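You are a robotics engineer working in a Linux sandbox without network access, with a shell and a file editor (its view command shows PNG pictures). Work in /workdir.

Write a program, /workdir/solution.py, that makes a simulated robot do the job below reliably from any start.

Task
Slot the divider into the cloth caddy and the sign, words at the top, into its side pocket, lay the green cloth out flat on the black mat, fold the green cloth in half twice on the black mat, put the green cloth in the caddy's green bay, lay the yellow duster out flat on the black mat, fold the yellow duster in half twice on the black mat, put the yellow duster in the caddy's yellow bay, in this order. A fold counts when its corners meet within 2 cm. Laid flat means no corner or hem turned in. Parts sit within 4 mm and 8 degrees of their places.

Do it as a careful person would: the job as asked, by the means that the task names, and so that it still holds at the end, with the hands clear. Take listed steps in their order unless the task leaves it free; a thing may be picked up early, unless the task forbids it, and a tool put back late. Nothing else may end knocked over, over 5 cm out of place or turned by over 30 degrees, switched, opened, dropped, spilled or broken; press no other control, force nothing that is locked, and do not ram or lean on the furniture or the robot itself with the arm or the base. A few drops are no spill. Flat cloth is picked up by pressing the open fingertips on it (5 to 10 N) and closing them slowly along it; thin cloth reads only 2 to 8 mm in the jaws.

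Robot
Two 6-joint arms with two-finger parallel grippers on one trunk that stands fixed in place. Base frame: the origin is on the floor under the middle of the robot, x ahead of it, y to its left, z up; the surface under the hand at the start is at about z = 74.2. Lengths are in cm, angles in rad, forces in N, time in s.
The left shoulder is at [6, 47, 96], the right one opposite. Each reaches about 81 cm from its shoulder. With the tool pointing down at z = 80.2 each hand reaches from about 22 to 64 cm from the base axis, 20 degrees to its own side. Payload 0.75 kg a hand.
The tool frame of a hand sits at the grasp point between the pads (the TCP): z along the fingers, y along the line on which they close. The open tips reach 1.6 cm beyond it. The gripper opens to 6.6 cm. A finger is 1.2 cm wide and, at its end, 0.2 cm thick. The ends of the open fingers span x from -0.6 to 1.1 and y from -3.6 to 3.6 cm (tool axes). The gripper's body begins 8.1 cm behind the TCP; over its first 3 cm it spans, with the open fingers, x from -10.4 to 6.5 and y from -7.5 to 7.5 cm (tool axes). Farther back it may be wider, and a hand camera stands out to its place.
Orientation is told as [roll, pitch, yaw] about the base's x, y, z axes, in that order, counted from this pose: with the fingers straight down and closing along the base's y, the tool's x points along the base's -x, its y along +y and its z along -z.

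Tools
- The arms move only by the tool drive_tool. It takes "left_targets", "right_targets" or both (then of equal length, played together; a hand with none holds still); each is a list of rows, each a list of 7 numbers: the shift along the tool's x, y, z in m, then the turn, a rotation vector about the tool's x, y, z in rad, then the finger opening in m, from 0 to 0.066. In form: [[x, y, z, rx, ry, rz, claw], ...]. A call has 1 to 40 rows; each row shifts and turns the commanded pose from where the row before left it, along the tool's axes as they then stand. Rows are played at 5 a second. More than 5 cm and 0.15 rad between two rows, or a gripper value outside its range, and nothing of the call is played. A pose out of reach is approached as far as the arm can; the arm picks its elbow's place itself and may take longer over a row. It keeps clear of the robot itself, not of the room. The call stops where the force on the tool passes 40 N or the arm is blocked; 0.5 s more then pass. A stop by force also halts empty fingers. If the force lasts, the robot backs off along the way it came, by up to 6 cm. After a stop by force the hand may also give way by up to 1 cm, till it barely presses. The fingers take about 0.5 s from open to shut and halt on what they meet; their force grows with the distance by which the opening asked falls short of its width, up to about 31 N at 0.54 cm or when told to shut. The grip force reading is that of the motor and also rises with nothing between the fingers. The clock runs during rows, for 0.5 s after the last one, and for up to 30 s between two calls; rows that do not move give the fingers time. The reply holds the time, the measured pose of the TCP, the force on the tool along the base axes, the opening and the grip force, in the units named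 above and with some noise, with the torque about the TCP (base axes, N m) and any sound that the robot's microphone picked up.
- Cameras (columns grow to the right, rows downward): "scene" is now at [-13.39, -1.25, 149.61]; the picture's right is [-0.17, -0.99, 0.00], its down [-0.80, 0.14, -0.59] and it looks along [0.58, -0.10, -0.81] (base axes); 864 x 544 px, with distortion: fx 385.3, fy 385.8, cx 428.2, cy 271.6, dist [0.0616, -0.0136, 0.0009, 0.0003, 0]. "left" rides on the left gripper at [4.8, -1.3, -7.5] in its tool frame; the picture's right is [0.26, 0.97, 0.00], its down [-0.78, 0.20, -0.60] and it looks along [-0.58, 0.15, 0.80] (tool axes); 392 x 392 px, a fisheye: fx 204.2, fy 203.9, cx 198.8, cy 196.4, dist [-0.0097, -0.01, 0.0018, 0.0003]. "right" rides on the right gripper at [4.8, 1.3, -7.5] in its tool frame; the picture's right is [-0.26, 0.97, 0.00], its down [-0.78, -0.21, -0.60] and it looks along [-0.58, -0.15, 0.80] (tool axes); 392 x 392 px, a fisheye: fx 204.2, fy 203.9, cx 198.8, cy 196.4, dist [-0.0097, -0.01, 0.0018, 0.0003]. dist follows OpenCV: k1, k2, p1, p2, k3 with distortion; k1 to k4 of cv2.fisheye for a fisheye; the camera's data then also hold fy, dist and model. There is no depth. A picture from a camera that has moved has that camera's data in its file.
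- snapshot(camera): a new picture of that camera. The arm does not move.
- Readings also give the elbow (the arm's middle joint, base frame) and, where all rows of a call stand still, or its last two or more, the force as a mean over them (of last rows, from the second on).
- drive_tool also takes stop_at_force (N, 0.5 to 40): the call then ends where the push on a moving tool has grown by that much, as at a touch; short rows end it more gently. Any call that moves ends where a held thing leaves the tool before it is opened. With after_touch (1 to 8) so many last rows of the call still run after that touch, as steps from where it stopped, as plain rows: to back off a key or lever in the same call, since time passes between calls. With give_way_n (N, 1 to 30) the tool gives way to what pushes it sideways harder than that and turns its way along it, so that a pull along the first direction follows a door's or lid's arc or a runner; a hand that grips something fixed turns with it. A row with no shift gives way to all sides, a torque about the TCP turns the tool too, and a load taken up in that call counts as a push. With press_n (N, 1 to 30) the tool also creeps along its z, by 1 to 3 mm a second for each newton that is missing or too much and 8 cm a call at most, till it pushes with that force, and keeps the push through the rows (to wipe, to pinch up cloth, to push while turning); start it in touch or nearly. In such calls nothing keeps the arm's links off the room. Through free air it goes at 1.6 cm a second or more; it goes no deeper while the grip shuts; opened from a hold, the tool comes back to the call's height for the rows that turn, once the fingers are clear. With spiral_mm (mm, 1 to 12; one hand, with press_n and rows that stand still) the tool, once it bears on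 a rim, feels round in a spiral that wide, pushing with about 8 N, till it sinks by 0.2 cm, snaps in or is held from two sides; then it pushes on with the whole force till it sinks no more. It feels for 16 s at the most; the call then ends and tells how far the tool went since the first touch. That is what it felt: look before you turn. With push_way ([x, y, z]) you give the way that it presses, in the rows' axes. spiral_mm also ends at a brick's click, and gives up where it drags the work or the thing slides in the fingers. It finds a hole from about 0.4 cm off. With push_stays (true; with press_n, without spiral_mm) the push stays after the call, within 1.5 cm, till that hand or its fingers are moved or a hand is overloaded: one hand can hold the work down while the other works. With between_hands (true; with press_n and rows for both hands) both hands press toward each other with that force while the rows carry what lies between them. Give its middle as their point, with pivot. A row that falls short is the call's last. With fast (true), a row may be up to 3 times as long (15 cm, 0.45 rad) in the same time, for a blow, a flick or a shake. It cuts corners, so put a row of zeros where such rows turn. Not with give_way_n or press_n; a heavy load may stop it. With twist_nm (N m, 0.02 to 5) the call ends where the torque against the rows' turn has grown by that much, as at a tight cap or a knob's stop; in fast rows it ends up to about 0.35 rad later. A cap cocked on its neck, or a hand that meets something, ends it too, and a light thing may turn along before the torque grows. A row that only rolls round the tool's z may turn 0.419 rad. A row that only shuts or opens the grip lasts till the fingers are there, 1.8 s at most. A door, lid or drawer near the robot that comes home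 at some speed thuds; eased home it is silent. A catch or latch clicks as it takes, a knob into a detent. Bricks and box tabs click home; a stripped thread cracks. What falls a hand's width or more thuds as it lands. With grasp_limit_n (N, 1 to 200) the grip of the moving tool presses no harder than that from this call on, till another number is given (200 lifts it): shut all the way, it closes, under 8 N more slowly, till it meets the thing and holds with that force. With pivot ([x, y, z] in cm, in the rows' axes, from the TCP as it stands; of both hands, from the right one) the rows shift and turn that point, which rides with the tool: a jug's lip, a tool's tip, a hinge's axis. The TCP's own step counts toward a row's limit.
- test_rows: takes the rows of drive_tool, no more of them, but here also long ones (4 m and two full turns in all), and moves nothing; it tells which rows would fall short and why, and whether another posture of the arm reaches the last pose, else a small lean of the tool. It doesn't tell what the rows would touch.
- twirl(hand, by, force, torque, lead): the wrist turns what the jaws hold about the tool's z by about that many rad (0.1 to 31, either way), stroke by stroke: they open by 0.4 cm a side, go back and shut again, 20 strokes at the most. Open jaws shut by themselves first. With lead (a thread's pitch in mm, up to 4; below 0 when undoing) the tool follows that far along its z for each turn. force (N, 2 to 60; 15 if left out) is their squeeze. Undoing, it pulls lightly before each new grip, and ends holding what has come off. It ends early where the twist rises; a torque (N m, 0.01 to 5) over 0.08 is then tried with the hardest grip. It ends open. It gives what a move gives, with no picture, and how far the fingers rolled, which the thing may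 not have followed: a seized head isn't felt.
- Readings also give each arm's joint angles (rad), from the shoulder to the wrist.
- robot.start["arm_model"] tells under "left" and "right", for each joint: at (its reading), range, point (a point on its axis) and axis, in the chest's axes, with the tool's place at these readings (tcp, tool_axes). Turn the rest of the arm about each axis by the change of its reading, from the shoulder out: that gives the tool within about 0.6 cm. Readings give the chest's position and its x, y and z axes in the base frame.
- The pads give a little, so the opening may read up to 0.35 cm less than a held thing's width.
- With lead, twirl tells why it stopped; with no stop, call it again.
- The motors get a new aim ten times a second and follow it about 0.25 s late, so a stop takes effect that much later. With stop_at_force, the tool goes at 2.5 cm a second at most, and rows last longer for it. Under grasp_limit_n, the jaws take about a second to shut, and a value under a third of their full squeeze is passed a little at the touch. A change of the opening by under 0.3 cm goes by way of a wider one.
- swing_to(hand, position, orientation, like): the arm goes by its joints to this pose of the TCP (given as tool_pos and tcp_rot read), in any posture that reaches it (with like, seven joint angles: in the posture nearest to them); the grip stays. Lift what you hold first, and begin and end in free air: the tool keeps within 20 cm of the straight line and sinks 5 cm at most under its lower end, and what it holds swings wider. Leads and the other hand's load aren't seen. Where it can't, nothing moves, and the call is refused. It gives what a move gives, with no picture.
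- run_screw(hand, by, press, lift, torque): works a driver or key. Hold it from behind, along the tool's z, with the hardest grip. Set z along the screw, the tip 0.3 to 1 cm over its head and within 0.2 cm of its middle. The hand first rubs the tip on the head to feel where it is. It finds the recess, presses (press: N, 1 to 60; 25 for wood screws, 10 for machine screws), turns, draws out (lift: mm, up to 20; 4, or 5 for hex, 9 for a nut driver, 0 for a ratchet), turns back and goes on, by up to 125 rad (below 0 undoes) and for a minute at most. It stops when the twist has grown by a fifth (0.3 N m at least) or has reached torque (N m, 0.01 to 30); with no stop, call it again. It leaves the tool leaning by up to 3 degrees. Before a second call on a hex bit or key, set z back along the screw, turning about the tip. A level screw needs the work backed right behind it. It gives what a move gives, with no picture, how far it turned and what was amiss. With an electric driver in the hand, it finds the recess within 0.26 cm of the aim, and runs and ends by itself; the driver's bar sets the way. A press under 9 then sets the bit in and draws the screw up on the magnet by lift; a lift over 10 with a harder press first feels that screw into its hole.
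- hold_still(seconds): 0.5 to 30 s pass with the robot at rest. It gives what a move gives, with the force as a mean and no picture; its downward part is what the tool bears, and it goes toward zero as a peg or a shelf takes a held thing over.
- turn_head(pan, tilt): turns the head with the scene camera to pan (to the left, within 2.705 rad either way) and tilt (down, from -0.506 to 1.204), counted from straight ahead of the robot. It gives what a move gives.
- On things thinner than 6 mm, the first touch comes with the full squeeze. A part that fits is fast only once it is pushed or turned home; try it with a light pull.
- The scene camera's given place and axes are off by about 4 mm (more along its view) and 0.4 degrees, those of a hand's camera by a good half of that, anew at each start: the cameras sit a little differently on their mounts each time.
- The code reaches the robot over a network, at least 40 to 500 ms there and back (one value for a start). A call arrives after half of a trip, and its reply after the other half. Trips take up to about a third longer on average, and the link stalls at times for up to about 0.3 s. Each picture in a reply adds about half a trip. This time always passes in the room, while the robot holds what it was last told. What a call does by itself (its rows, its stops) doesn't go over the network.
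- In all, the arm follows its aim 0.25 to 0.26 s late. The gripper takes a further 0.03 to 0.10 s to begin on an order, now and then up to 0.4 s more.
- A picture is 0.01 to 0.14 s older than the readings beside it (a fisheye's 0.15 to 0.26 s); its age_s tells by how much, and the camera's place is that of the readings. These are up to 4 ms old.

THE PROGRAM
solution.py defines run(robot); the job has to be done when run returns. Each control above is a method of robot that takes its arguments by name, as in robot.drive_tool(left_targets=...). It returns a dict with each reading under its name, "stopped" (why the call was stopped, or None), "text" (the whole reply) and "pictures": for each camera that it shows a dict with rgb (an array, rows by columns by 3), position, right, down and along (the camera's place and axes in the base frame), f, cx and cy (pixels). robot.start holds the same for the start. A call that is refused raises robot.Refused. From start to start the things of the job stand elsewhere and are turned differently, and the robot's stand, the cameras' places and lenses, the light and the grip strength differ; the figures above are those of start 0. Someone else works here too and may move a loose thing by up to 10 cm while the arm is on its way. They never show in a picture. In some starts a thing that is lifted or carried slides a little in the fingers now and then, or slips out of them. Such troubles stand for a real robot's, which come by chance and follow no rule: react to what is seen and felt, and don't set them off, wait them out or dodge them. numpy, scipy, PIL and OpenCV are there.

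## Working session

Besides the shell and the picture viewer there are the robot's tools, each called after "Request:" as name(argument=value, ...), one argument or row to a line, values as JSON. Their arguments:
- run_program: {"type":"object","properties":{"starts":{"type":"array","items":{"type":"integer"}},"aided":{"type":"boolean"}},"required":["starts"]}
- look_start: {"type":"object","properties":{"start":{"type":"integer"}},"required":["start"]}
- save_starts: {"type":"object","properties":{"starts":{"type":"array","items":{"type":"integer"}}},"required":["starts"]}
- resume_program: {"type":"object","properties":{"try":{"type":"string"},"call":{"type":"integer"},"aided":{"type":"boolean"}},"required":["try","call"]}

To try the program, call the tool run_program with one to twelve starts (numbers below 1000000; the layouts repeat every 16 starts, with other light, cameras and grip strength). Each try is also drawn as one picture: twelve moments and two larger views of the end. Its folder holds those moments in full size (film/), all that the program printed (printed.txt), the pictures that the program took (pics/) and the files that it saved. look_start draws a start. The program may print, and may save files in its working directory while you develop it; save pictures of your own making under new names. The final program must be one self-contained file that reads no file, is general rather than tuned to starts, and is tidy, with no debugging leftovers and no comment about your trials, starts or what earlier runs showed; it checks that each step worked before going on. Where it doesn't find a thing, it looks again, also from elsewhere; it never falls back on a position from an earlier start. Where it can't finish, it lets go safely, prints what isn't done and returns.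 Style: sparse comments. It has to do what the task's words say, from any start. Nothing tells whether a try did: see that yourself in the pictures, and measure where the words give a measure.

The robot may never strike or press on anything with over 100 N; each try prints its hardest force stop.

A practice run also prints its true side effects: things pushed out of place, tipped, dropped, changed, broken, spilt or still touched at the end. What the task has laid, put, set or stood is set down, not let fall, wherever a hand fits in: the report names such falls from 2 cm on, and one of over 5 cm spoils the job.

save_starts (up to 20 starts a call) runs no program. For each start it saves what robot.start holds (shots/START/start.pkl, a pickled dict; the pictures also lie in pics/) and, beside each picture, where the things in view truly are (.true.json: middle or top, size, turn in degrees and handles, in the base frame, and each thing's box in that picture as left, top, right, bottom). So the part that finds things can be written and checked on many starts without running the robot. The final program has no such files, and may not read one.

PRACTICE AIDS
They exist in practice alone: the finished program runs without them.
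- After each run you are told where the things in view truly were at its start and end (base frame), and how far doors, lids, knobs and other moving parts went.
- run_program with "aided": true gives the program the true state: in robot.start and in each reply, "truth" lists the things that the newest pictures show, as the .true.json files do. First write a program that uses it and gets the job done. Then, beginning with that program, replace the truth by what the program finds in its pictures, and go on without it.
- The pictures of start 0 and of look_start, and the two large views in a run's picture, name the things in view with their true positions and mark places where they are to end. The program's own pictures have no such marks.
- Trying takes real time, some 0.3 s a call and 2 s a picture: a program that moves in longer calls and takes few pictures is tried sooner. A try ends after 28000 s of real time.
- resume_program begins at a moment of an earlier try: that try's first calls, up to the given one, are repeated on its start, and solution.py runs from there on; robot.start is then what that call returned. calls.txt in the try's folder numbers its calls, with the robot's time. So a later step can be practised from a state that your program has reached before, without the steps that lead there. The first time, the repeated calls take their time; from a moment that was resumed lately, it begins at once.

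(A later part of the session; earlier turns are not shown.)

```bash
cd /workdir; cat dev/x11.py; python dev/x11.py 086,088,089 g 2>&1 | cut -c1-220 | head -70; grep -n "def " dev/old/i_fold.py dev/old/i_fold2.py dev/old/src_0024/i_fold.py dev/old/src_0110/i_fold.py dev/old/src_0415/i_fold.py | cut -c1-150
```

```text
import json,glob,sys,numpy as np
np.set_printoptions(precision=1,suppress=True,linewidth=220,floatmode='fixed',sign=' ')
col=sys.argv[2]
for d in sorted(sum((glob.glob(f'runs/{r}_start*') for r in sys.argv[1].split(',')),[])):
    try: R=[json.loads(l) for l in open(d+'/rec.jsonl')]
    except: continue
    for i,r in enumerate(R):
        if r['tag']!='touch2' or r['colour']!=col: continue
        S={}
        for q in R[i:]:
            if q['tag'] in S or (q['tag'] in('nip1','touch2') and S): break
            if q['c'] is not None: S[q['tag']]=q
        if 'f2' not in S or 'laid2' not in S: continue
        c=np.array(S['touch2']['c']); left=np.argsort(-c[:,1])[:2]; right=np.argsort(-c[:,1])[2:]
        L=left[np.argsort(c[left,2])]; Rr=right[np.argsort(c[right,2])]
        idx=[L[0],L[1],Rr[0],Rr[1]]
        s='%s %3d'%(d[-2:],r['n'])
        for tag in ('touch2','nip2','lift2','hang2','laid2','f2'):
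            if tag not in S: s+=' | --'; continue
            f=np.array(S[tag]['c'])[idx]; t=np.array(S[tag]['tips'])
            u=t[0]-t[1]; u/=np.linalg.norm(u)
            if tag=='f2': u=np.array([0,1,0.])
            a=(f-t[0])@u; rr=np.linalg.norm(f-t[0]-np.outer(a,u),axis=1)
            if tag=='f2': rr=-f[:,0]
            s+=' | %s a%4.1f %4.1f r%4.1f %4.1f'%(tag[:3],a[1]-a[0],a[3]-a[2],rr[1]-rr[0],rr[3]-rr[2])
        print(s,S['nip2']['w'],S['laid2']['w'])
86 185 | tou a 0.5  0.2 r 0.1 -0.3 | nip a 0.5  0.3 r-0.1 -0.7 | lif a 1.2  0.8 r-1.3 -1.7 | han a 1.2  1.3 r-1.2 -2.2 | lai a 1.6  1.2 r-1.4 -1.8 | f2 a 1.8  1.2 r-1.4 -1.6 [1.02, 1.03] [0.73, 0.81]
86 318 | tou a 0.5  0.2 r-0.1 -0.1 | nip a 0.5  0.4 r-0.2 -0.3 | lif a 0.9  1.2 r-1.2 -1.5 | han a 1.1  1.9 r-1.1 -1.8 | lai a 1.9  1.9 r-1.5 -1.3 | f2 a 1.9  1.8 r-1.6 -1.3 [0.8, 1.07] [0.6, 0.93]
86 467 | tou a 0.3  0.4 r-0.0 -0.0 | nip a 0.7  0.4 r-0.7 -0.6 | lif a 1.1  0.7 r-1.9 -2.1 | han a 1.1  0.8 r-1.9 -2.3 | lai a 1.5  0.6 r-2.1 -1.8 | f2 a 1.6  0.7 r-2.0 -1.6 [1.38, 0.89] [0.75, 0.77]
88 195 | tou a 0.5 -0.1 r-0.3 -0.0 | nip a 0.6  0.6 r-0.4 -0.8 | lif a 1.1  0.5 r-2.1 -1.9 | han a 1.3  0.9 r-2.0 -2.2 | lai a 2.2  1.2 r-2.2 -1.6 | f2 a 2.1  1.1 r-2.2 -1.5 [0.55, 0.84] [0.49, 0.73]
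88 336 | tou a 0.3  0.2 r-0.0 -0.2 | nip a 0.3  0.3 r-0.0 -0.5 | lif a 0.8  0.7 r-0.9 -1.9 | han a 0.9  1.1 r-1.1 -2.5 | lai a 1.2  1.3 r-1.3 -1.6 | f2 a 1.1  1.3 r-1.4 -1.5 [0.78, 0.88] [0.65, 0.78]
88 579 | tou a 0.5  0.3 r 0.2 -0.2 | nip a 0.3  0.5 r-0.1 -0.6 | lif a 0.6  1.1 r-0.7 -1.8 | han a 0.7  1.3 r-0.7 -2.2 | lai a 0.9  1.4 r-0.9 -1.3 | f2 a 0.9  1.3 r-0.9 -1.3 [0.76, 0.91] [0.57, 0.8]
90 533 | tou a 0.9  0.5 r-0.7 -0.8 | nip a 0.8  0.3 r-0.7 -0.8 | lif a 0.5  1.2 r-0.3 -2.1 | han a 0.4  1.4 r-0.4 -2.6 | lai a-0.0  0.8 r 0.2 -1.8 | f2 a 0.0  0.9 r 0.3 -1.6 [0.84, 1.2] [0.75, 0.84]
94 186 | tou a-0.0  0.2 r-0.2  0.2 | nip a 0.1  0.4 r-0.5 -0.1 | lif a 1.1  1.2 r-2.2 -1.2 | han a 1.4  2.0 r-2.4 -1.8 | lai a 1.6  2.4 r-2.5 -1.3 | f2 a 1.4  2.2 r-2.5 -1.5 [0.73, 1.0] [0.63, 0.96]
94 340 | tou a 0.3 -0.7 r-0.4  0.2 | nip a 0.5 -0.1 r-0.7 -0.2 | lif a 0.8  0.8 r-1.6 -1.7 | han a 1.2  1.0 r-1.9 -1.8 | lai a 1.3  1.7 r-1.9 -1.5 | f2 a 1.3  1.7 r-1.9 -1.5 [0.32, 0.89] [0.29, 0.81]
94 479 | tou a 1.0  0.5 r-1.0  0.4 | nip a 0.8  0.7 r-0.8  0.2 | lif a 1.3  0.8 r-2.1 -0.4 | han a 1.3  1.9 r-1.9 -1.2 | lai a 1.5  2.0 r-2.3 -0.6 | f2 a 1.6  2.0 r-2.1 -0.6 [0.81, 1.27] [0.68, 0.89]
96 166 | tou a 0.3  0.4 r-0.3  0.1 | nip a 0.3  0.4 r-0.4 -0.3 | lif a 0.7  1.4 r-1.8 -1.3 | han a 1.3  2.0 r-1.8 -1.7 | lai a 0.9  2.0 r-2.2 -1.4 | f2 a 1.0  2.0 r-2.1 -1.2 [0.75, 0.85] [0.48, 0.71]
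96 320 | tou a 0.4 -2.5 r-1.4  1.2 | nip a 0.3 -2.5 r-1.1  1.4 | lif a 0.8 -1.4 r-2.5  0.2 | han a 0.8 -1.6 r-2.1  0.0 | lai a 1.2 -1.7 r-2.6  0.7 | f2 a 1.3 -1.5 r-2.7  0.3 [0.65, 0.95] [0.61, 0.78]
96 474 | tou a-0.1  0.3 r-0.2 -0.2 | nip a-0.1  0.7 r-0.2 -0.8 | lif a 0.4  0.8 r-0.9 -1.1 | han a 0.3  1.2 r-0.5 -1.1 | lai a 0.6  1.4 r-0.9 -0.9 | f2 a 0.7  1.5 r-0.9 -1.1 [0.85, 0.85] [0.68, 0.78]
00 202 | tou a-1.7  0.5 r 0.3 -1.0 | nip a-1.8  0.5 r 0.7 -1.0 | lif a-1.9  0.5 r 0.7 -0.9 | han a-1.9  1.4 r 0.8 -1.9 | lai a-1.1  1.8 r-0.0 -1.5 | f2 a-1.1  1.7 r-0.2 -1.7 [0.91, 1.1] [0.74, 0.79]
00 538 | tou a 0.4 -1.0 r-0.8  0.5 | nip a 0.3 -0.5 r-1.2 -0.1 | lif a 0.8 -1.3 r-2.0 -1.5 | han a 0.8  1.1 r-1.8 -1.1 | lai a 1.0  0.6 r-2.2 -0.5 | f2 a 1.2  0.7 r-2.0 -0.4 [0.79, 0.95] [0.72, 0.73]
02 274 | tou a-0.7 -0.4 r-0.4  0.2 | nip a-0.8 -0.3 r-0.3 -0.0 | lif a-0.2  0.8 r-0.9 -1.0 | han a-0.2  0.8 r-0.9 -1.2 | lai a 0.4  1.1 r-1.4 -1.2 | f2 a 0.5  1.1 r-1.4 -0.8 [0.95, 1.06] [0.76, 0.87]
04 597 | tou a 2.3 -2.3 r-0.3 -0.3 | nip a 2.4 -2.4 r-0.6 -0.1 | lif a 2.4 -1.9 r 0.4 -0.6 | han a 2.3 -1.1 r 0.1 -1.2 | lai a 2.2 -1.8 r 0.4 -0.7 | f2 a 2.2 -1.7 r 0.6 -1.3 [0.93, 0.89] [0.44, 0.81]
06 206 | tou a-1.0 -1.8 r-1.1  0.6 | nip a-0.9 -2.2 r-1.2  1.0 | lif a-0.2 -2.3 r-1.7  0.8 | han a-0.5 -2.3 r-1.5  0.9 | lai a-0.8 -3.0 r-2.0  1.8 | f2 a-0.6 -2.9 r-2.1  1.1 [0.74, 1.01] [0.55, 0.94]
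06 363 | tou a-3.3  1.9 r-1.4  0.1 | nip a-3.7  2.2 r-0.7 -0.2 | lif a-5.6  2.2 r 0.5  0.4 | han a-5.5  2.0 r 0.5  0.4 | lai a-5.1  1.9 r 0.5  0.1 | f2 a-5.1  1.9 r 0.3  0.8 [0.78, 0.86] [0.62, 0.74]
08 327 | tou a-2.2  0.2 r 1.0 -1.4 | nip a-2.1  0.2 r 0.8 -1.5 | lif a-1.5  0.5 r-0.4 -2.3 | han a-1.4  0.7 r-0.2 -2.5 | lai a-1.1  0.4 r-0.5 -1.9 | f2 a-1.2  0.4 r-0.7 -1.7 [0.88, 1.24] [0.76, 0.8]
10 215 | tou a-2.5 -1.5 r 0.3 -0.4 | nip a-2.6 -1.7 r 0.7 -0.1 | lif a-2.2 -2.2 r 0.1  0.4 | han a-1.8 -2.4 r 0.1  0.6 | lai a-2.0 -2.8 r-0.5  1.1 | f2 a-2.0 -2.7 r-0.6  0.6 [0.75, 0.93] [0.6, 0.78]
13 168 | tou a 0.6  0.3 r-0.6  0.2 | nip a 0.7  0.4 r-0.6 -0.3 | lif a 1.3  1.4 r-1.6 -1.4 | han a 1.7  1.5 r-1.8 -1.2 | lai a 1.8  1.3 r-2.1 -1.3 | f2 a 1.9  1.5 r-2.1 -1.2 [0.79, 0.96] [0.66, 0.89]
13 592 | tou a 0.3  0.6 r-0.2 -0.3 | nip a 0.3  0.5 r-0.2 -0.3 | lif a 0.3  0.9 r-0.9 -0.3 | han a 0.4  2.0 r-1.0 -0.9 | lai a 0.6  2.0 r-1.2 -1.3 | f2 a 0.6  2.0 r-1.2 -1.4 [0.92, 1.02] [0.79, 0.76]
14 262 | tou a-1.1  0.6 r 0.6 -0.6 | nip a-1.1  0.6 r 0.6 -0.7 | lif a-1.1  1.1 r 0.2 -2.3 | han a-1.0  1.0 r 0.0 -2.2 | lai a-0.2  0.8 r-0.8 -1.4 | f2 a-0.1  1.0 r-1.0 -1.3 [0.87, 0.84] [0.7, 0.73]
14 396 | tou a 0.3  0.3 r-0.2 -0.2 | nip a 0.3  0.5 r-0.1 -0.5 | lif a 0.9  1.0 r-0.8 -1.6 | han a 0.6  2.2 r-0.8 -2.3 | lai a 0.7  2.7 r-1.0 -2.2 | f2 a 0.8  3.0 r-1.0 -2.0 [0.87, 0.98] [0.62, 0.81]
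15 202 | tou a 0.2  0.4 r-0.1 -0.2 | nip a 0.2  0.5 r-0.2 -0.3 | lif a 0.8  0.3 r-1.2 -0.7 | han a 1.2  1.3 r-1.5 -1.4 | lai a 1.6  1.6 r-2.0 -1.2 | f2 a 1.6  1.7 r-1.9 -1.1 [0.85, 0.92] [0.71, 0.85]
16 178 | tou a 0.8  0.1 r-0.2 -0.4 | nip a 0.6  0.1 r-0.4 -0.3 | lif a 1.0  0.8 r-1.2 -1.9 | han a 1.1  0.9 r-1.3 -2.1 | lai a 1.9  1.0 r-1.6 -1.6 | f2 a 2.1  1.1 r-1.6 -1.5 [0.87, 0.87] [0.69, 0.76]
16 322 | tou a 0.4  0.4 r 0.0 -0.5 | nip a 0.4  0.5 r 0.1 -1.1 | lif a 0.9  1.8 r-1.0 -2.7 | han a 0.4  2.1 r-0.9 -2.4 | lai a 0.7  2.7 r-1.1 -2.6 | f2 a 0.9  3.0 r-1.2 -2.7 [0.85, 0.87] [0.67, 0.76]
17 174 | tou a 0.5  0.4 r-0.2  0.1 | nip a 0.6  0.4 r-0.7 -0.0 | lif a 1.0  0.4 r-1.6 -0.4 | han a 1.0  0.7 r-1.6 -0.7 | lai a 1.3  0.4 r-1.8 -0.2 | f2 a 1.3  0.4 r-1.8 -0.2 [1.22, 0.79] [0.86, 0.72]
18 160 | tou a 0.3  0.5 r-0.3  0.3 | nip a 0.4  0.5 r-0.4 -0.1 | lif a 0.8  1.0 r-1.7 -1.1 | han a 1.1  1.4 r-1.7 -1.1 | lai a 1.3  1.8 r-2.1 -1.2 | f2 a 1.5  1.7 r-2.0 -0.8 [1.01, 1.01] [0.66, 0.81]
18 443 | tou a-1.6  0.6 r 0.5 -0.6 | nip a-1.7  0.7 r 0.7 -1.0 | lif a-0.3  1.1 r-0.8 -2.0 | han a-0.3  1.7 r-0.6 -1.8 | lai a 0.1  1.9 r-1.2 -1.8 | f2 a 0.2  2.0 r-1.3 -1.6 [1.01, 1.03] [0.77, 0.79]
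19 300 | tou a-0.2  0.4 r-0.0 -0.5 | nip a-0.2  0.7 r-0.0 -0.7 | lif a 0.0  2.1 r-1.1 -2.1 | han a 0.3  2.7 r-1.2 -2.4 | lai a 0.8  3.1 r-1.3 -2.4 | f2 a 0.9  3.2 r-1.3 -2.1 [0.84, 0.8] [0.68, 0.7]
20 443 | tou a 0.3  0.4 r-0.1 -0.4 | nip a 0.4  0.4 r-0.1 -0.4 | lif a 1.9  1.2 r-1.9 -1.8 | han a 2.2  2.2 r-1.8 -2.4 | lai a 2.4  1.6 r-2.0 -1.4 | f2 a 2.5  1.5 r-1.9 -1.2 [0.84, 0.99] [0.73, 0.85]
21 258 | tou a 0.9  0.6 r-0.5 -0.1 | nip a 0.6  0.6 r-0.5 -0.0 | lif a 0.4  0.8 r-0.9 -0.9 | han a 0.0  1.0 r-1.0 -1.0 | lai a 0.6  1.1 r-1.4 -0.5 | f2 a 0.7  1.1 r-1.5 -0.8 [0.84, 0.87] [0.74, 0.78]
21 528 | tou a 0.8  0.2 r-0.4  0.1 | nip a 0.7  0.2 r-0.6  0.2 | lif a 1.1  0.6 r-1.6 -0.8 | han a 1.4  0.3 r-1.8 -1.0 | lai a 2.0  0.5 r-2.3 -0.6 | f2 a 2.2  0.6 r-2.2 -0.5 [0.87, 0.87] [0.74, 0.74]
22 209 | tou a 0.5 -0.3 r-0.6  0.5 | nip a 0.7  0.1 r-0.8  0.1 | lif a 0.7  0.7 r-2.0 -1.2 | han a 0.8  1.3 r-2.4 -1.5 | lai a 1.6  1.4 r-2.8 -1.2 | f2 a 1.8  1.5 r-2.6 -1.1 [0.95, 1.06] [0.76, 0.76]
22 587 | tou a 0.3  0.2 r-0.2 -0.0 | nip a 0.2  0.3 r-0.2 -0.4 | lif a 0.6  1.6 r-0.6 -1.9 | han a 1.6  2.0 r-1.3 -2.0 | lai a 1.3  1.9 r-1.6 -1.5 | f2 a 1.3  2.0 r-1.7 -1.6 [0.92, 0.87] [0.76, 0.76]
dev/old/i_fold.py:6:    def __init__(self, spreader):
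dev/old/i_fold.py:10:    def targets(self, expected):
dev/old/i_fold.py:17:    def arc(self, arm, end, facing, height):
dev/old/i_fold.py:27:    def lay_down(self, ends, height):
dev/old/i_fold.py:35:    def release(self, poses, opening=3.0):
dev/old/i_fold.py:44:    def fold_towards(self, outline, corners):
dev/old/i_fold.py:71:    def box(self, outline):
dev/old/i_fold.py:77:    def fold_across(self, outline):
dev/old/i_fold.py:115:    def stow(self, outline, side):
dev/old/i_fold2.py:6:    def __init__(self, spreader, thickness):
dev/old/i_fold2.py:11:    def box(self, outline):
dev/old/i_fold2.py:18:    def release(self, arms, opening=2.4):
dev/old/i_fold2.py:28:    def middle_pinches(self, corners, inset=2.2):
dev/old/i_fold2.py:35:    def fold_once(self, outline, corners):
dev/old/i_fold2.py:50:    def lift(self, arm, height):
dev/old/i_fold2.py:54:    def fold_again(self, outline):
dev/old/i_fold2.py:81:    def take_spine(self, outline, arm, bite=2.0, opening=3.6):
dev/old/i_fold2.py:104:    def stow(self, outline):
dev/old/src_0024/i_fold.py:6:    def __init__(self, spreader):
dev/old/src_0024/i_fold.py:11:    def box(self, outline):
dev/old/src_0024/i_fold.py:18:    def release(self, arms, opening=2.4):
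dev/old/src_0024/i_fold.py:28:    def middle_pinches(self, corners, inset=2.2):
dev/old/src_0024/i_fold.py:37:    def fold_once(self, outline, corners):
dev/old/src_0024/i_fold.py:54:    def lift(self, arm, height):
dev/old/src_0024/i_fold.py:58:    def cross_pinches(self, outline):
dev/old/src_0024/i_fold.py:75:    def fold_again(self, outline):
dev/old/src_0024/i_fold.py:87:        def carried(frames):
dev/old/src_0024/i_fold.py:106:    def take_spine(self, outline, arm, bite=2.0, opening=3.6):
dev/old/src_0024/i_fold.py:129:    def stow(self, outline):
dev/old/src_0110/i_fold.py:6:    def __init__(self, spreader):
dev/old/src_0110/i_fold.py:11:    def box(self, outline):
dev/old/src_0110/i_fold.py:18:    def release(self, arms, opening=2.4):
dev/old/src_0110/i_fold.py:28:    def middle_pinches(self, corners, inset=2.2):
dev/old/src_0110/i_fold.py:37:    def fold_once(self, outline, corners):
dev/old/src_0110/i_fold.py:54:    def lift(self, arm, height):
dev/old/src_0110/i_fold.py:58:    def cross_pinches(self, outline):
dev/old/src_0110/i_fold.py:74:    def fold_again(self, outline):
dev/old/src_0110/i_fold.py:83:        def carried(frames):
dev/old/src_0110/i_fold.py:102:    def take_spine(self, outline, arm, ):
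dev/old/src_0110/i_fold.py:125:    def stow(self, outline):
dev/old/src_0415/i_fold.py:6:    def __init__(self, spreader):
dev/old/src_0415/i_fold.py:11:    def box(self, outline):
dev/old/src_0415/i_fold.py:18:    def release(self, arms, opening=2.4):
dev/old/src_0415/i_fold.py:28:    def middle_pinches(self, corners, inset=2.2):
dev/old/src_0415/i_fold.py:37:    def fold_once(self, outline, pinches):
dev/old/src_0415/i_fold.py:53:    def lift(self, arm, height):
dev/old/src_0415/i_fold.py:57:    def cross_pinches(self, outline):
dev/old/src_0415/i_fold.py:73:    def fold_again(self, outline):
dev/old/src_0415/i_fold.py:84:        def carried(frames):
dev/old/src_0415/i_fold.py:103:    def take_spine(self, outline, arm):
dev/old/src_0415/i_fold.py:126:    def stow(self, outline):
dev/old/src_0415/i_fold.py:141:    def neat(self, outline, folds):
dev/old/src_0415/i_fold.py:150:    def from_above(self, xy, z):
dev/old/src_0415/i_fold.py:161:    def stowed(self):
dev/old/src_0415/i_fold.py:167:    def work(self):
```

```bash
cd /workdir; sed -n 50,104p dev/old/i_fold2.py; ls -lt dev/*.py | head -40; grep -l -E "X\.(ridge|ropen|rflap|unforce|touch|off)\b" -r dev --include=*.py
```

```text
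    def lift(self, arm, height):
        here = arm.goal
        return [arm.reaching(at(here.tip, SURFACE + z), here.facing, 0.1, grip=0.0) for z in (6, height)]

    def fold_again(self, outline):
        hands, arm, length = self.hands, self.rig.right, self.side / 2 - 1.5
        corners = self.box(outline)
        spine, hem = corners[:2].mean(0), corners[2:].mean(0)
        along = unit(left_of(corners[3] - corners[2] + corners[0] - corners[1]))
        along *= np.sign(along @ (spine - hem))
        pinches = hands.ridge_pinches(arm, at((spine + hem) / 2 - X.aside * along, SURFACE + self.thickness), along, 16)
        if not pinches:
            raise Mishap("the cloth is out of reach")
        hands.take(pinches[:1], outline, self.colour, 0.1)
        DBG_note(self, 'nip2')
        y = self.world.mat.pos[1]
        if X.edge:
            self.spine, facing = heading(0.0), np.pi / 2
            way = [([x, np.clip(-7, y - 9, y), z], cant) for x, z, cant in hands.over_edge(length, self.spreader.near + length + 4, 1.3 + 2 * self.thickness)]
        else:
            self.spine, facing = heading(-np.pi / 2), 0.0
            way = [([38, min(y + 12, 8.5) - s, SURFACE + z], cant) for s, z, cant in (
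                (0, length + 3, 1), (0.5, length + 0.7, 1), (5.5, 0.8 * length, 1), (10, 0.5 * length, 1), (length + 1.5, 0.25 * length + 0.7, 1),
                (length + 4, 1.3 + 2 * self.thickness, 1))]
        path = [arm.reaching(np.array(tip), facing, 0.1, cant_towards(-self.spine, facing, 0.45 * cant), 0.0) for tip, cant in way]
        hands.carry({arm: self.lift(arm, length + 3) + path[:1]}, 12, rest=3)
        DBG_note(self, 'hang2')
        hands.carry({arm: path[1:]}, 10, rest=1)
        DBG_note(self, 'laid2')
        self.release([arm])

    def take_spine(self, outline, arm, bite=2.0, opening=3.6):
        """One fingertip comes down on the spine while the other slides in under it."""
        hands, corners = self.hands, self.box(outline)
        middle, along = corners[:2].mean(0), unit(corners[1] - corners[0])
        inward = left_of(along)
        for cant in (0.38, 0.28, 0.18):
            tip = at(middle + inward * (bite - opening / 2 * np.cos(cant)), SURFACE + opening / 2 * np.sin(cant) + 0.1)
            options = [option for yaw in (angle_of(along), angle_of(-along))
                       for option in islice(hands.fitting(arm, tip, yaw, opening, cant_towards(inward, yaw, cant)), 1)]
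            if options:
                break
        else:
            raise Mishap("the cloth is out of reach")
        pinch = Pinch(arm, min(options, key=lambda o: o[0])[1], middle, 12)
        hands.reach_for([pinch], outline, self.colour, 0.15)
        DBG_shot(self, arm, 're1')
        start = pinch.pose.raised(-0.4)
        closed = start.shifted(at(inward * np.cos(cant), -np.sin(cant)) * opening / 2, 0.0)
        stopped = self.rig.move({arm: closed}, 4, grip_speed=2.5, rest=2)
        DBG_shot(self, arm, 're2')
        hands.grasped([pinch], stopped)
        return np.sign(inward @ left_of(heading(pinch.pose.facing)))

    def stow(self, outline):
-rw-r--r-- 1 agent agent   693 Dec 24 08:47 dev/x13.py
-rw-r--r-- 1 agent agent   629 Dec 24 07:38 dev/p_k.py
-rw-r--r-- 1 agent agent  1700 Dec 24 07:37 dev/t_m.py
-rw-r--r-- 1 agent agent  8134 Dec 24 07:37 dev/dbg.py
-rw-r--r-- 1 agent agent  1268 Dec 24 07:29 dev/x12.py
-rw-r--r-- 1 agent agent  1294 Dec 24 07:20 dev/x8.py
-rw-r--r-- 1 agent agent  1392 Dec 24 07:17 dev/x11.py
-rw-r--r-- 1 agent agent  1320 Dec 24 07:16 dev/x7.py
-rw-r--r-- 1 agent agent  1509 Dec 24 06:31 dev/t_p.py
-rw-r--r-- 1 agent agent 14827 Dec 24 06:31 dev/e1.py
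-rw-r--r-- 1 agent agent  1169 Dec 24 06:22 dev/t_r.py
-rw-r--r-- 1 agent agent  1091 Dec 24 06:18 dev/x10.py
-rw-r--r-- 1 agent agent   622 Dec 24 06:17 dev/flats.py
-rw-r--r-- 1 agent agent   784 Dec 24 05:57 dev/x9.py
-rw-r--r-- 1 agent agent  1990 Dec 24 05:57 dev/p_z.py
-rw-r--r-- 1 agent agent   818 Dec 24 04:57 dev/x6.py
-rw-r--r-- 1 agent agent  1683 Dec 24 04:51 dev/mock.py
-rw-r--r-- 1 agent agent   977 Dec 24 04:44 dev/mm.py
-rw-r--r-- 1 agent agent   531 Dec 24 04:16 dev/t_n.py
-rw-r--r-- 1 agent agent   658 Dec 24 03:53 dev/t_w.py
-rw-r--r-- 1 agent agent  3129 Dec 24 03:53 dev/p_y.py
-rw-r--r-- 1 agent agent  1690 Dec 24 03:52 dev/t_x.py
-rw-r--r-- 1 agent agent  5488 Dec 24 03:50 dev/p_w.py
-rw-r--r-- 1 agent agent   889 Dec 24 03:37 dev/x5.py
-rw-r--r-- 1 agent agent  2501 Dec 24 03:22 dev/p_v.py
-rw-r--r-- 1 agent agent  3576 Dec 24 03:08 dev/p_u.py
-rw-r--r-- 1 agent agent   879 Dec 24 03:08 dev/t_u.py
-rw-r--r-- 1 agent agent  1351 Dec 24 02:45 dev/f3.py
-rw-r--r-- 1 agent agent  3046 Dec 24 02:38 dev/p_t.py
-rw-r--r-- 1 agent agent  2892 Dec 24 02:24 dev/p_o.py
-rw-r--r-- 1 agent agent  3033 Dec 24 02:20 dev/p_c.py
-rw-r--r-- 1 agent agent  1167 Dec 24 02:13 dev/f2.py
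-rw-r--r-- 1 agent agent  4877 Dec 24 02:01 dev/p_s.py
-rw-r--r-- 1 agent agent  1154 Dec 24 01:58 dev/t_s2.py
-rw-r--r-- 1 agent agent   424 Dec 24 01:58 dev/t_s.py
-rw-r--r-- 1 agent agent   195 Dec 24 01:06 dev/p_x.py
-rw-r--r-- 1 agent agent   191 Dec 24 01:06 dev/p_h.py
-rw-r--r-- 1 agent agent   352 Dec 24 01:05 dev/ed.py
-rw-r--r-- 1 agent agent   332 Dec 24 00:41 dev/p_r.py
-rw-r--r-- 1 agent agent  1302 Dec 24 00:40 dev/t_c.py
dev/e1.py
dev/old/i_fold.py
dev/old/src_0740/i_fold.py
```

```bash
cd /workdir; for p in w v u t o c s y; do echo "#### p_$p"; cut -c1-210 dev/p_$p.py | head -60; done | head -260
```

```text
#### p_w
X.ins=2.2; X.b=2.4; X.ta=(-0.28,0.58); X.h=6.5; X.pull=1.6; X.e=6.0; X.f=1.8; X.dep=2.2; X.cb=0.58; X.lb=0.0; X.zb=0.15; X.stage=9; X.yf=-6.0; X.s=3.0; X.cf=0.2; X.top=19; X.push=1; X.sg=0
def zs(f,tag):
    f.world.overview(); f.world.last=None; c=my_corners(f.world,f.colour)[f.order]; F=f.frame.inverse()
    P('M  ',tag,ROBOT[0].n,'w',[a.width for a in f.pair],np.round((F@c)*[1,f.sd,1],1).tolist(),'tips',[np.round((F@a.pose.tip)*[1,f.sd,1],1).tolist() for a in f.pair]); return c
def shot(f,arm,tag,r=100):
    v=f.world.view(arm.name); c=v.project(arm.read.tip).astype(int); save('s_'+tag,cv2.resize(v.rgb[max(c[1]-r-20,0):c[1]+r-20,c[0]-r:c[0]+r][::-1,::-1],(320,320),interpolation=cv2.INTER_CUBIC))
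def head(f,tag,at_=(36,0,78.),r=55):
    v=f.world.overview(); f.world.last=None; c=v.project(np.array(at_)).astype(int); save('s_'+tag,cv2.resize(v.rgb[c[1]-r:c[1]+r,c[0]-r:c[0]+r],(320,320),interpolation=cv2.INTER_CUBIC))
def fold_w(self,outline):
    hands,rig=self.hands,self.rig; th=self.thickness
    side=self.sd=1 if outline.centre[1]<0 else -1
    c=my_corners(self.world,self.colour); k=np.argsort(-side*c[:,1]); self.order=sorted(k[:2],key=lambda i:c[i,2])+sorted(k[2:],key=lambda i:c[i,2])
    corners=self.box(outline); B=rig.left if side>0 else rig.right; A=rig.other(B); self.pair=(A,B)
    end,corner,other=corners[[1,2,3]] if side>0 else corners[[0,3,2]]
    o=unit(corner-other); u=-side*left_of(o); frame=self.frame=level(corner,SURFACE,angle_of(u))
    def pose(tip,facing,tilt,grip=0.0,finger=0):
        """tip, facing, tilt in (u,o); finger=1: tip is the lower finger's"""
        t=np.array([tilt[0],side*tilt[1]]); face=side*facing
        axes=frame.axes@hand_axes(face,t@heading(face),t@left_of(heading(face)))
        return tips_at(frame@(np.array(tip,float)*[1,side,1])+finger*axes[:,1]*np.sign(axes[2,1])*grip/2,axes,grip)
    rim=outline.rim(end-X.ins*o,-u); W=(rim-corner)@u; oa=(end-corner)@o-X.ins; slope=(end-corner)@o/W
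    g=X.b+1.6; ca=-X.ta[0]
    pa=Pinch(A,pose((W-X.b+g/2*np.cos(ca),oa,g/2*np.sin(ca)+0.1+0.5*np.sin(X.ta[1])),-np.pi/2,X.ta,g),rim,12)
    tb=(X.lb,-X.cb)
    pb=Pinch(B,pose((X.f,2.0,X.zb),np.pi,tb,OPEN,1),corner,8)
    P('M   W',round(W,1),'oa',round(oa,1),'slack',round(A.slack(pa.pose),1),round(B.slack(pb.pose),1),'gap',round(gap((A,pa.pose),(B,pb.pose.raised(HOVER))),1))
    zs(self,'start')
    hands.hover({B:pb.pose.shifted(at(3*o-2*u,HOVER))}); fixb=hands.locate(pb,outline,self.colour,True); hands.hover({B:pb.pose.shifted(at(7*o-2*u,HOVER))})
    pa0=pa.pose
    hands.reach_for([pa],outline,self.colour,False); fixa=pa0.twist_to(pa.pose)
    def PA(*a,**k): return pose(*a,**k).twisted(fixa)
    def PB(*a,**k): return pose(*a,**k).twisted(fixb)
    y=pa.pose.axes[:,1]*np.sign(pa.pose.axes[:2,1]@-u)
    closed=pa.pose.raised(-0.4).shifted(at(y,-y[2])*g/2,0.0)
    stopped=rig.move({A:closed},4,grip_speed=2.5,rest=2); hands.held[A]=pa; hands.check(stopped); zs(self,'spine')
    ua=W-X.b
    hands.carry({A:PA((ua-X.pull,oa,X.h),-np.pi/2,X.ta),B:PB((X.e,2.0+slope*X.e,1.5),np.pi,tb,OPEN,1)},8,rest=1)
    rig.settle(A,B,rounds=2); hands.carry({B:PB((X.e,1.0+slope*X.e,X.zb),np.pi,tb,OPEN,1)},4,rest=1); zs(self,'lifted'); shot(self,B,'lifted'); shot(self,A,'liftedA')
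    hands.carry({B:PB((X.e,-X.dep+slope*X.e,X.zb),np.pi,tb,OPEN,1)},4,rest=1); zs(self,'in'); shot(self,B,'in')
    hands.carry({B:PB((X.f,-X.dep+slope*X.f,X.zb+0.2),np.pi,tb,OPEN,1),A:PA((ua-0.6,oa,4.0),-np.pi/2,X.ta)},4,rest=1); zs(self,'traced'); shot(self,B,'traced')
    hands.carry({B:[PB((X.f,-X.dep-0.8,2.0),np.pi,tb,3.0,1),PB((X.f,-X.dep-1.0,2.6),np.pi,tb,0.0,1)]},4,grip_speed=4,rest=2); hands.held[B]=pb; zs(self,'shut'); shot(self,B,'shut')
    if X.stage<2: return
    yf=(X.yf*side-corner[1])*side; half=self.side/2
    def both(ob,z,k,ta,tb,du=0.0,da=0.0,dz=0.0): return PA((ua+du-0.2,ob+0.4+da,z+dz),np.pi*(k-0.5),ta),PB((X.f+du,ob,z),np.pi,tb)
    def carry(way,speed):
        P('M   way',[(round(A.slack(a),1),round(B.slack(b),1),round(gap((A,a),(B,b)),1)) for a,b in way])
        hands.carry(dict(zip((A,B),zip(*way))),speed,rest=1)
    carry([both(-3.2,6,0.05,X.ta,tb),both(yf+half-3,12,0.25,(-0.35,0.6),(0.15,-0.3)),both(yf+half-2,X.top,0.5,(-0.4,0.65),(0.2,-0.1))],10)
    c=zs(self,'top'); head(self,'top'); shot(self,B,'top')
    carry([both(yf+half-1,10.5,0.55,(-0.4,0.7),(0.2,0.0)),both(yf+half-4.5,9.8,0.7,(-0.4,0.6),(0.2,0.1))],10)
    c=zs(self,'half'); head(self,'half'); shot(self,B,'half',160)
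    t=(frame.inverse()@c[2:].mean(0))*[1,side,1]; du,yf=t[0],t[1]; z=4*th+0.2
    ta=(-0.4,0.15); tb=(0.15,X.cf)
    carry([both(yf+7,7.5,0.9,(-0.4,0.4),tb,du),both(yf+X.s+1,4,1,ta,tb,du),both(yf+X.s,z+1,1,ta,tb,du)],8)
    rig.settle(A,B,within=0.12,rounds=2,weights=(1,1,0.4)); carry([both(yf+X.s,z,1,ta,tb,du)],4)
    zs(self,'over'); shot(self,B,'over'); shot(self,A,'overA')
    hands.held.clear(); here=B.goal
    if X.push:
        opened=here.shifted(at(-o*1.5,0.3*X.cf*3/2),3.0)
        rig.move({B:[opened,opened.shifted(at(-o*3.0,0.0)),opened.shifted(at(-o*4,4))]},5,grip_speed=4)
#### p_v
X.b=(2.4,2.4); X.c=(0.4,0.24); X.ins=1.6; X.deep=0.5; X.lead=0.4; X.force=11; X.f1=8; X.lean=0.1; X.up=10
def zs(f,tag):
    f.world.overview(); f.world.last=None; c=my_corners(f.world,f.colour)
    P('M  ',tag,ROBOT[0].n,'w',[a.width for a in f.rig.arms],np.round(c[f.order]-f.c0,1).tolist(),'tips',[np.round(a.pose.tip-at(f.c0[k],SURFACE),1).tolist() for a,k in zip(f.rig.arms,(0,2))]); return c[f.order
def shot(f,arm,tag):
    v=f.world.view(arm.name); c=v.project(arm.read.tip).astype(int); save('s_'+tag,cv2.resize(v.rgb[max(c[1]-110,0):c[1]+70,c[0]-90:c[0]+90][::-1,::-1],(320,320),interpolation=cv2.INTER_CUBIC))
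def both(f,tag):
    zs(f,tag)
    for a in f.rig.arms: shot(f,a,tag)
def fold_v(self,outline):
    hands,rig=self.hands,self.rig; th=self.thickness
    c=my_corners(self.world,self.colour); k=np.argsort(-c[:,1]); self.order=sorted(k[:2],key=lambda i:c[i,2])+sorted(k[2:],key=lambda i:c[i,2]); self.c0=c[self.order]
    corners=self.box(outline); P('M   true',np.round(self.c0-at(corners[[2,2,3,3]],SURFACE),1).tolist())
    pinches=[]; ways={}
    for arm,corner,end,other,b,cant in zip(rig.arms,corners[[2,3]],corners[[1,0]],corners[[3,2]],X.b,X.c):
        o=unit(corner-other); u=left_of(o)*np.sign(left_of(o)@(end-corner)); g=b+2.0; yaw=angle_of(-o)
        rim=outline.rim(corner-X.ins*o,u)
        tip=at(rim+u*(b-g/2*np.cos(cant)),SURFACE+g/2*np.sin(cant)+0.05)
        p=Pinch(arm,tips_at(tip,hand_axes(yaw,X.lean,cant_towards(u,yaw,cant)),g),corner,5.5,-o); p.bite=b; p.outer=-np.sign(u@p.pose.axes[:2,1]); p.u=u; p.c=cant; pinches.append(p)
    hands.reach_for(pinches,outline,self.colour,False); both(self,'down')
    paths={}
    for p in pinches:
        g=p.pose.grip; step=at(p.u*np.cos(p.c),-np.sin(p.c)); s=p.pose.raised(-X.deep)
        paths[p.arm]=[s.shifted(step*X.lead),s.shifted(step*(X.lead+(g-p.bite)/2),p.bite),s.shifted(step*(X.lead+(g-p.bite)/2)+at(p.u,0.0)*p.bite/2,0.0)]
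    stopped=rig.move(paths,3,grip_speed=2.0,rest=2)
    hands.grasped(pinches,stopped); both(self,'nip')
    hands.carry({p.arm:p.pose.shifted(np.array([4,0,X.up]),0.0) for p in pinches},10,rest=2); both(self,'high')
    hands.carry({p.arm:[p.pose.shifted(np.array([1.5,0,3]),0.0),p.pose.shifted(np.array([0.5,0,0.8]),0.0)] for p in pinches},6,rest=2); zs(self,'back')
    hands.let_go(*rig.arms); both(self,'up')
@guarded
def run(robot):
    variant(); f=restore(); TOP[0]=f; h=f.hands; colour=f.colour
    o=h.look(colour,0.15+f.thickness); measure(f,'f1',o)
    fold_v(f,o)
#### p_u
X.ins=2.0; X.b=2.4; X.c=0.33; X.l=0.55; X.sails=((0.55,0,0.9),(0.55,1,1.2),(0.55,2,1.2),(0.7,2,1.3)); X.side=1; X.go=0; X.d=3.2; X.nl=0.6; X.nc=0.15; X.g=5.0
def zs(f,tag):
    f.world.overview(); f.world.last=None; c=my_corners(f.world,f.colour)
    P('M  ',tag,ROBOT[0].n,'w',[a.width for a in f.rig.arms],np.round(c[f.order]-f.c0,1).tolist(),'tips',[np.round(a.pose.tip-at(f.c0[0],SURFACE),1).tolist() for a in f.rig.arms]); return c[f.order]
def shot(f,arm,tag):
    v=f.world.view(arm.name); c=v.project(arm.read.tip).astype(int); save('s_'+tag,cv2.resize(v.rgb[max(c[1]-110,0):c[1]+110,c[0]-110:c[0]+110][::-1,::-1],(320,320),interpolation=cv2.INTER_CUBIC))
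def head(f,tag,at_=(36,0,78.)):
    v=f.world.overview(); f.world.last=None; c=v.project(np.array(at_)).astype(int); save('s_'+tag,cv2.resize(v.rgb[c[1]-60:c[1]+50,c[0]-55:c[0]+55],(320,320),interpolation=cv2.INTER_CUBIC))
def fold_u(self,outline):
    hands,rig=self.hands,self.rig; th=self.thickness; side=X.side
    c=my_corners(self.world,self.colour); k=np.argsort(-side*c[:,1]); self.order=sorted(k[:2],key=lambda i:c[i,2])+sorted(k[2:],key=lambda i:c[i,2]); self.c0=c[self.order]
    corners=self.box(outline); far=rig.left if side>0 else rig.right; near=rig.other(far)
    end,corner,other=corners[[1,2,0]] if side>0 else corners[[0,3,1]]; P('M   box',corners.tolist(),'true',self.c0.tolist())
    o=unit(end-other); u=left_of(o)*np.sign(left_of(o)@(end-corner))
    rim=outline.rim(end-X.ins*o,-u); opening=X.b+1.6; yaw=angle_of(-o); cant=X.c
    tip=at(rim-u*(X.b-opening/2*np.cos(cant)),SURFACE+opening/2*np.sin(cant)+0.1+0.5*np.sin(X.l))
    pose=tips_at(tip,hand_axes(yaw,X.l,cant_towards(-u,yaw,cant)),opening); P('M   slack',far.slack(pose),'low',(pose@far.body(opening))[48:,2].min()-SURFACE)
    p=Pinch(far,pose,rim,12); hands.reach_for([p],outline,self.colour,False)
    y=pose.axes[:,1]*np.sign(pose.axes[:2,1]@-u)
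    closed=p.pose.raised(-0.4).shifted(at(y,-y[2])*opening/2,0.0)
    stopped=rig.move({far:closed},4,grip_speed=2.5,rest=2); shot(self,far,'spine')
    hands.grasped([p],stopped); zs(self,'spine')
    a=(rim-corner)@u-X.b+0.6; b=X.ins
    def tilted(tip,face,t,grip): return tips_at(tip,hand_axes(face,t@heading(face),t@left_of(heading(face))),grip)
    for k,(al,w,psi) in enumerate(X.sails):
        t=np.cos(al)*u-np.sin(al)*o; m=np.sin(al)*u+np.cos(al)*o
        pp=a*np.sin(al)-b*np.cos(al)+w; q=a*np.cos(al)+b*np.sin(al)
        tip=at(corner+q*t+(pp*np.cos(psi)-w)*m,SURFACE+pp*np.sin(psi)+0.5); face=angle_of(t)
        pose=tilted(tip,face,-0.4*u-0.6*o,0.0)
        hands.carry({far:pose},6,rest=1); rig.settle(far,rounds=1)
        spot=at(corner+X.d*t+(-w+(w+1.2)*np.cos(psi))*m,SURFACE+0.5)
        grip=near.reaching(spot,face+side*0.2,X.nl,0.0,X.g); hov=near.reaching(spot+at(-3*t,3.5),face+side*0.2,X.nl,0.0,X.g)
        P('M   slacks',round(far.slack(pose),1),round(near.slack(grip),1),round(near.slack(hov),1),'gap',round(gap((far,pose),(near,grip)),1),grip.axes[:,2])
        if k==0: hands.hover({near:hov})
        hands.carry({near:hov},8,rest=1)
        zs(self,'s%d'%k); shot(self,near,'h%d'%k); shot(self,far,'f%d'%k)
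    if X.go:
        hands.carry({near:grip},5,rest=1); shot(self,near,'in'); zs(self,'in')
        rig.grip({near:0.0},4,rest=2); shot(self,near,'shut'); zs(self,'shut')
        hands.carry({near:near.goal.raised(5.0,0.0)},6,rest=1); shot(self,near,'up'); zs(self,'up')
@guarded
def run(robot):
    variant(); f=restore(); TOP[0]=f; h=f.hands; colour=f.colour
    o=h.look(colour,0.15+f.thickness); measure(f,'f1',o)
    fold_u(f,o)
#### p_t
X.d1=1.6; X.g1=5.0; X.n1=14; X.h1=3.5; X.d2=7; X.g2=6.0; X.n2=0; X.z2=0.3; X.ds=(5.5,9); X.h2=2.5; X.cant=0.45; X.bias=0.4; X.hr=1.5; X.pics=1
def zs(f,tag):
    f.world.overview(); f.world.last=None; c=my_corners(f.world,f.colour); a=f.rig.right
    P('M  ',tag,ROBOT[0].n,'w',a.width,np.round(c[f.order]-f.c0,1).tolist(),'tip',np.round(a.pose.tip-[0,0,74.2],1).tolist()); return c[f.order]
def shot(f,arm,tag):
    v=f.world.view(arm.name); c=v.project(arm.read.tip).astype(int); save('s_'+tag,cv2.resize(v.rgb[max(c[1]-190,0):c[1]+110,c[0]-150:c[0]+150][::-1,::-1],(320,320),interpolation=cv2.INTER_CUBIC))
def head(f,tag):
    v=f.world.overview(); f.world.last=None; c=v.project(np.array([36,-3,78.])).astype(int); save('s_'+tag,cv2.resize(v.rgb[c[1]-80:c[1]+70,c[0]-75:c[0]+75],(320,320),interpolation=cv2.INTER_CUBIC))
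def fold_t(self,outline):
    hands,rig=self.hands,self.rig; t=self.thickness; arm=rig.right; length=self.side/2-1.5
    c=my_corners(self.world,self.colour); k=np.argsort(-c[:,1]); self.order=sorted(k[:2],key=lambda i:c[i,2])+sorted(k[2:],key=lambda i:c[i,2]); self.c0=c[self.order]
    corners=self.box(outline); hem=corners[2:].mean(0); along=unit(left_of(corners[3]-corners[2])); along*=np.sign(along[0])
    depth=np.median(outline.between_rims(hem,along),0); line=hem+X.bias*left_of(along)
    first=hands.ridge_pinches(arm,at(line+(depth[1]-X.d1)*along,SURFACE+t),along,16,X.g1,flips=[0])[0]
    hands.reach_for([first],outline,self.colour,True)
    stopped=hands.nip([first],X.n1); hands.held[arm]=first; hands.check(stopped); zs(self,'nip1')
    base=first.pose.opened(0.0); floor=arm.pose.tip[2]; here=base; h=X.h1
    for n,d in enumerate(X.ds):
        hands.carry({arm:here.raised(h)},8,rest=1); zs(self,'lift'); h=X.h2
        hands.held.clear()
        rig.move({arm:[here.raised(X.hr),here.raised(X.hr,X.g2)]},8,grip_speed=6)
        here=base.shifted(at((X.d1-d)*along,floor+X.z2-base.tip[2]),X.g2)
        rig.move({arm:[here.raised(X.hr),here]},[8,4],rest=1); rig.settle(arm,within=0.12,angle=0.015); shot(self,arm,'tent')
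        p=Pinch(arm,here,line,0,along); P('M   miss',here.tip-arm.pose.tip,floor-74.2); stopped=rig.grip({arm:0.0},4,rest=2)
        hands.held[arm]=p; here=here.opened(0.0); zs(self,'nip')
    hands.carry({arm:here.raised(3)},8); shot(self,arm,'nip2')
    way=hands.over_edge(length,self.spreader.near+length+1.0,1.3+2*t); y=-4-(X.ds[-1]-7)
    here=arm.goal
    path=[arm.reaching(np.array([x,y,z]),np.pi/2,0.1,X.cant*c_,0.0) for x,z,c_ in way]
    hands.carry({arm:[here.raised(length+1),path[0]]},12,rest=3); head(self,'hang'); self.c0=self.c0*0+arm.pose.tip; zs(self,'hang')
    hands.carry({arm:path[1:]},10,rest=1); self.c0=self.c0*0+arm.pose.tip; zs(self,'laid')
    self.release([arm]); self.spine=heading(0.0); record(self,'nip2')
@guarded
def run(robot):
    variant(); f=restore(); TOP[0]=f; h=f.hands; colour=f.colour
    o=h.look(colour,0.15+f.thickness); measure(f,'f1',o)
    fold_t(f,o)
    o=h.look(colour,0.15+2*f.thickness); measure(f,'f2',o); head(f,'end')
#### p_o
X.b=2.7; X.g=4.0; X.c0=0.0; X.force=10; X.inset=7; X.c1=0.3; X.anchor=1; X.over=0.5; X.drag=4; X.apex=9; X.z=1.5; X.lean=0.1
def zs(f,tag):
    f.world.overview(); f.world.last=None; c=my_corners(f.world,f.colour); a=f.rig.right
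    P('M  ',tag,ROBOT[0].n,'w',a.width,np.round(c[f.order]-[0,0,74.2],1).tolist(),'tip',np.round(a.pose.tip-[0,0,74.2],1).tolist()); return c[f.order]
def shot(f,arm,tag):
    v=f.world.view(arm.name); c=v.project(arm.read.tip).astype(int); save('s_'+tag,cv2.resize(v.rgb[c[1]-150:c[1]+130,c[0]-140:c[0]+140][::-1,::-1],(320,320),interpolation=cv2.INTER_CUBIC))
def head(f,tag):
    v=f.world.overview(); f.world.last=None; c=v.project(np.array([38,-6,76.])).astype(int); save('s_'+tag,cv2.resize(v.rgb[c[1]-100:c[1]+70,c[0]-85:c[0]+85],(320,320),interpolation=cv2.INTER_CUBIC))
def fold_o(self,outline):
    hands,rig=self.hands,self.rig; t=self.thickness; arm=rig.right
    c=my_corners(self.world,self.colour); k=np.argsort(-c[:,1]); self.order=sorted(k[:2],key=lambda i:c[i,2])+sorted(k[2:],key=lambda i:-c[i,2])
    corners=self.box(outline); inward=unit(corners[2]-corners[3]); inward*=np.sign(inward[1]); along=-left_of(inward)
    rim=outline.rim(corners[3 if corners[3][1]<corners[2][1] else 2]+X.inset*along,inward)
    tip=at(rim+(X.b-X.g/2)*inward,SURFACE)
    pose=next(hands.fitting(arm,tip,angle_of(along),X.g,X.c0))[1]; p=Pinch(arm,pose,rim,9,along)
    c0=zs(self,'start')
    hands.reach_for([p],outline,self.colour,True); shot(self,arm,'touch')
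    hands.grasped([p],hands.rub([arm],np.r_[np.linspace(X.g,0,int(2*X.g)+2),0,0],X.force,{arm:at(-inward,0.0)*X.anchor/2})); shot(self,arm,'nip'); zs(self,'nip')
    yaw=angle_of(along); here=arm.goal.tip[:2]
    def P_(xy,z,cant,lean=X.lean): return arm.reaching(at(xy,SURFACE+z),yaw,lean,cant,0.0)
    hands.carry({arm:[P_(here,5,0.2),P_(here-inward*(X.drag+0.5),6,0.3)]},8,rest=1); head(self,'drag'); c=zs(self,'drag')
    here=arm.goal.tip[:2]; end=c[:2,:2].mean(0)+X.inset*along-inward*(X.b-X.over)
    way=end-here
    hands.carry({arm:[P_(here+s*way,z*X.apex,cant) for s,z,cant in ((0.2,0.85,0.2),(0.45,1,0),(0.7,0.9,-X.c1))]},12,rest=1); head(self,'top'); zs(self,'top')
    hands.carry({arm:[P_(here+0.9*way,0.55*X.apex,-X.c1),P_(end,X.z+3*t+0.5,-X.c1),P_(end,X.z+3*t,-X.c1)]},10,rest=1); rig.settle(arm); shot(self,arm,'over'); head(self,'over'); zs(self,'over')
    hands.held.clear(); g=arm.goal; y=g.axes[:,1]*np.sign(g.axes[:2,1]@inward)
    o=g.opened(3.0).shifted(at(inward,0.0)*1.0); rig.move({arm:o},8,grip_speed=5); shot(self,arm,'open'); zs(self,'open')
    rig.move({arm:o.shifted(-5*g.axes[:,2],4.5)},8); shot(self,arm,'up'); zs(self,'up')
@guarded
def run(robot):
    variant(); f=restore(); TOP[0]=f; h=f.hands; colour=f.colour
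    o=h.look(colour,0.15+f.thickness); measure(f,'f1',o)
    fold_o(f,o)
    o=h.look(colour,0.15+2*f.thickness); measure(f,'f2',o); head(f,'end')
#### p_c
X.cl=0.6; X.cr=0.45; X.inset=2.5; X.way=[(1.4,0.7,5),(2.3,1.8,5),(2.3,1.8,0)]; X.wayr=None; X.v=3; X.push=4; X.eng=0.6
def shot(f,arm,tag):
    v=f.world.view(arm.name); c=v.project(arm.read.tip).astype(int); save(tag+arm.name[0],cv2.resize(v.rgb[c[1]-70:c[1]+90,c[0]-80:c[0]+80][::-1,::-1],(320,320),interpolation=cv2.INTER_CUBIC))
@guarded
def run(robot):
    variant(); f=restore(); TOP[0]=f; h=f.hands; colour=f.colour; rig=f.rig
    o=h.look(colour,0.15+f.thickness); c=my_corners(f.world,colour)
    box=f.box(o); k=np.argsort(-c[:,1]); n=2 if o.area<500 else 1
    if n==1: k=np.argsort(c[:,0])[:2]; k=k[np.argsort(-c[k,1])]
    idx={rig.left:sorted(k[:n],key=lambda i:c[i,2]),rig.right:sorted(k[n:2*n],key=lambda i:c[i,2])}
    a,b=c[idx[rig.left][0]],c[idx[rig.right][0]]; along=unit((a-b)[:2]); inward=-left_of(along)
    base={}; axes={}
    for arm,q,cant in ((rig.left,a,X.cl),(rig.right,b,X.cr)):
        yaw=angle_of(-arm.side*along); axes[arm]=hand_axes(yaw,0.0,cant_towards(inward,yaw,cant))
        base[arm]=at(o.rim(q[:2]-arm.side*X.inset*along,inward),SURFACE)
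        P('M  rim',arm.name,(base[arm][:2]-q[:2])@inward)
    def pose(arm,u,z,g):
        y=axes[arm][:,1]*np.sign(axes[arm][:2,1]@inward)
        return tips_at(base[arm]+at(u*inward,z)+y*g/2,axes[arm],g)
    def outer(arm):
        p=arm.pose; y=p.axes[:,1]*np.sign(p.axes[:2,1]@inward); t=p.tip-y*arm.width/2-base[arm]
        return np.round([t[:2]@inward,t[2]],1).tolist()
    def note(tag):
        f.world.overview(); f.world.last=None; c=my_corners(f.world,colour)
        P('M ',tag,[(arm.name[0],outer(arm),arm.width,[np.round([(c[i]-base[arm])[:2]@inward,c[i,2]-SURFACE],1).tolist() for i in idx[arm]]) for arm in rig.arms])
    g=X.way[0][2]
    h.hover({arm:pose(arm,-1.5,5,g) for arm in rig.arms})
    for arm in rig.arms:
        v=f.world.close_up(arm,learn=False); own=v.tool.twist_to(arm.pose); base[arm]=base[arm]+own[:3]*[1,1,0]
    rig.move({arm:pose(arm,-1.5,1.2,g) for arm in rig.arms},8,rest=1); rig.settle(*rig.arms)
    rig.move({arm:pose(arm,-1.5,-0.3,g) for arm in rig.arms},4); note('down')
    start={a:a.aim.raised(a.read.pos[2]-a.aim.pos[2]) for a in rig.arms}; go={a:0.0 for a in rig.arms}
    for it in range(4):
        need={a:X.eng-outer(a)[0] for a in rig.arms}
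        if max(need.values())<0.25: break
        rows={}
        for a,p in start.items():
            d=max(need[a],0)*(need[a]>0.25)
            rows[a]=[Pose(p.pos+at(inward*(go[a]+d*k),0.0),p.axes,g,X.push) for k in np.r_[0,np.linspace(0,1,6),1]]; go[a]+=d
        rig.play(rows); note('slide'); P('M    F',[a.force for a in rig.arms],go.values())
    [shot(f,arm,'s0') for arm in rig.arms]
    for j,(wl,wr) in enumerate(zip(X.way,X.wayr or X.way)):
        r=rig.move({rig.left:pose(rig.left,*wl),rig.right:pose(rig.right,*wr)},X.v,grip_speed=4,rest=1); note('s%d'%(j+1))
```

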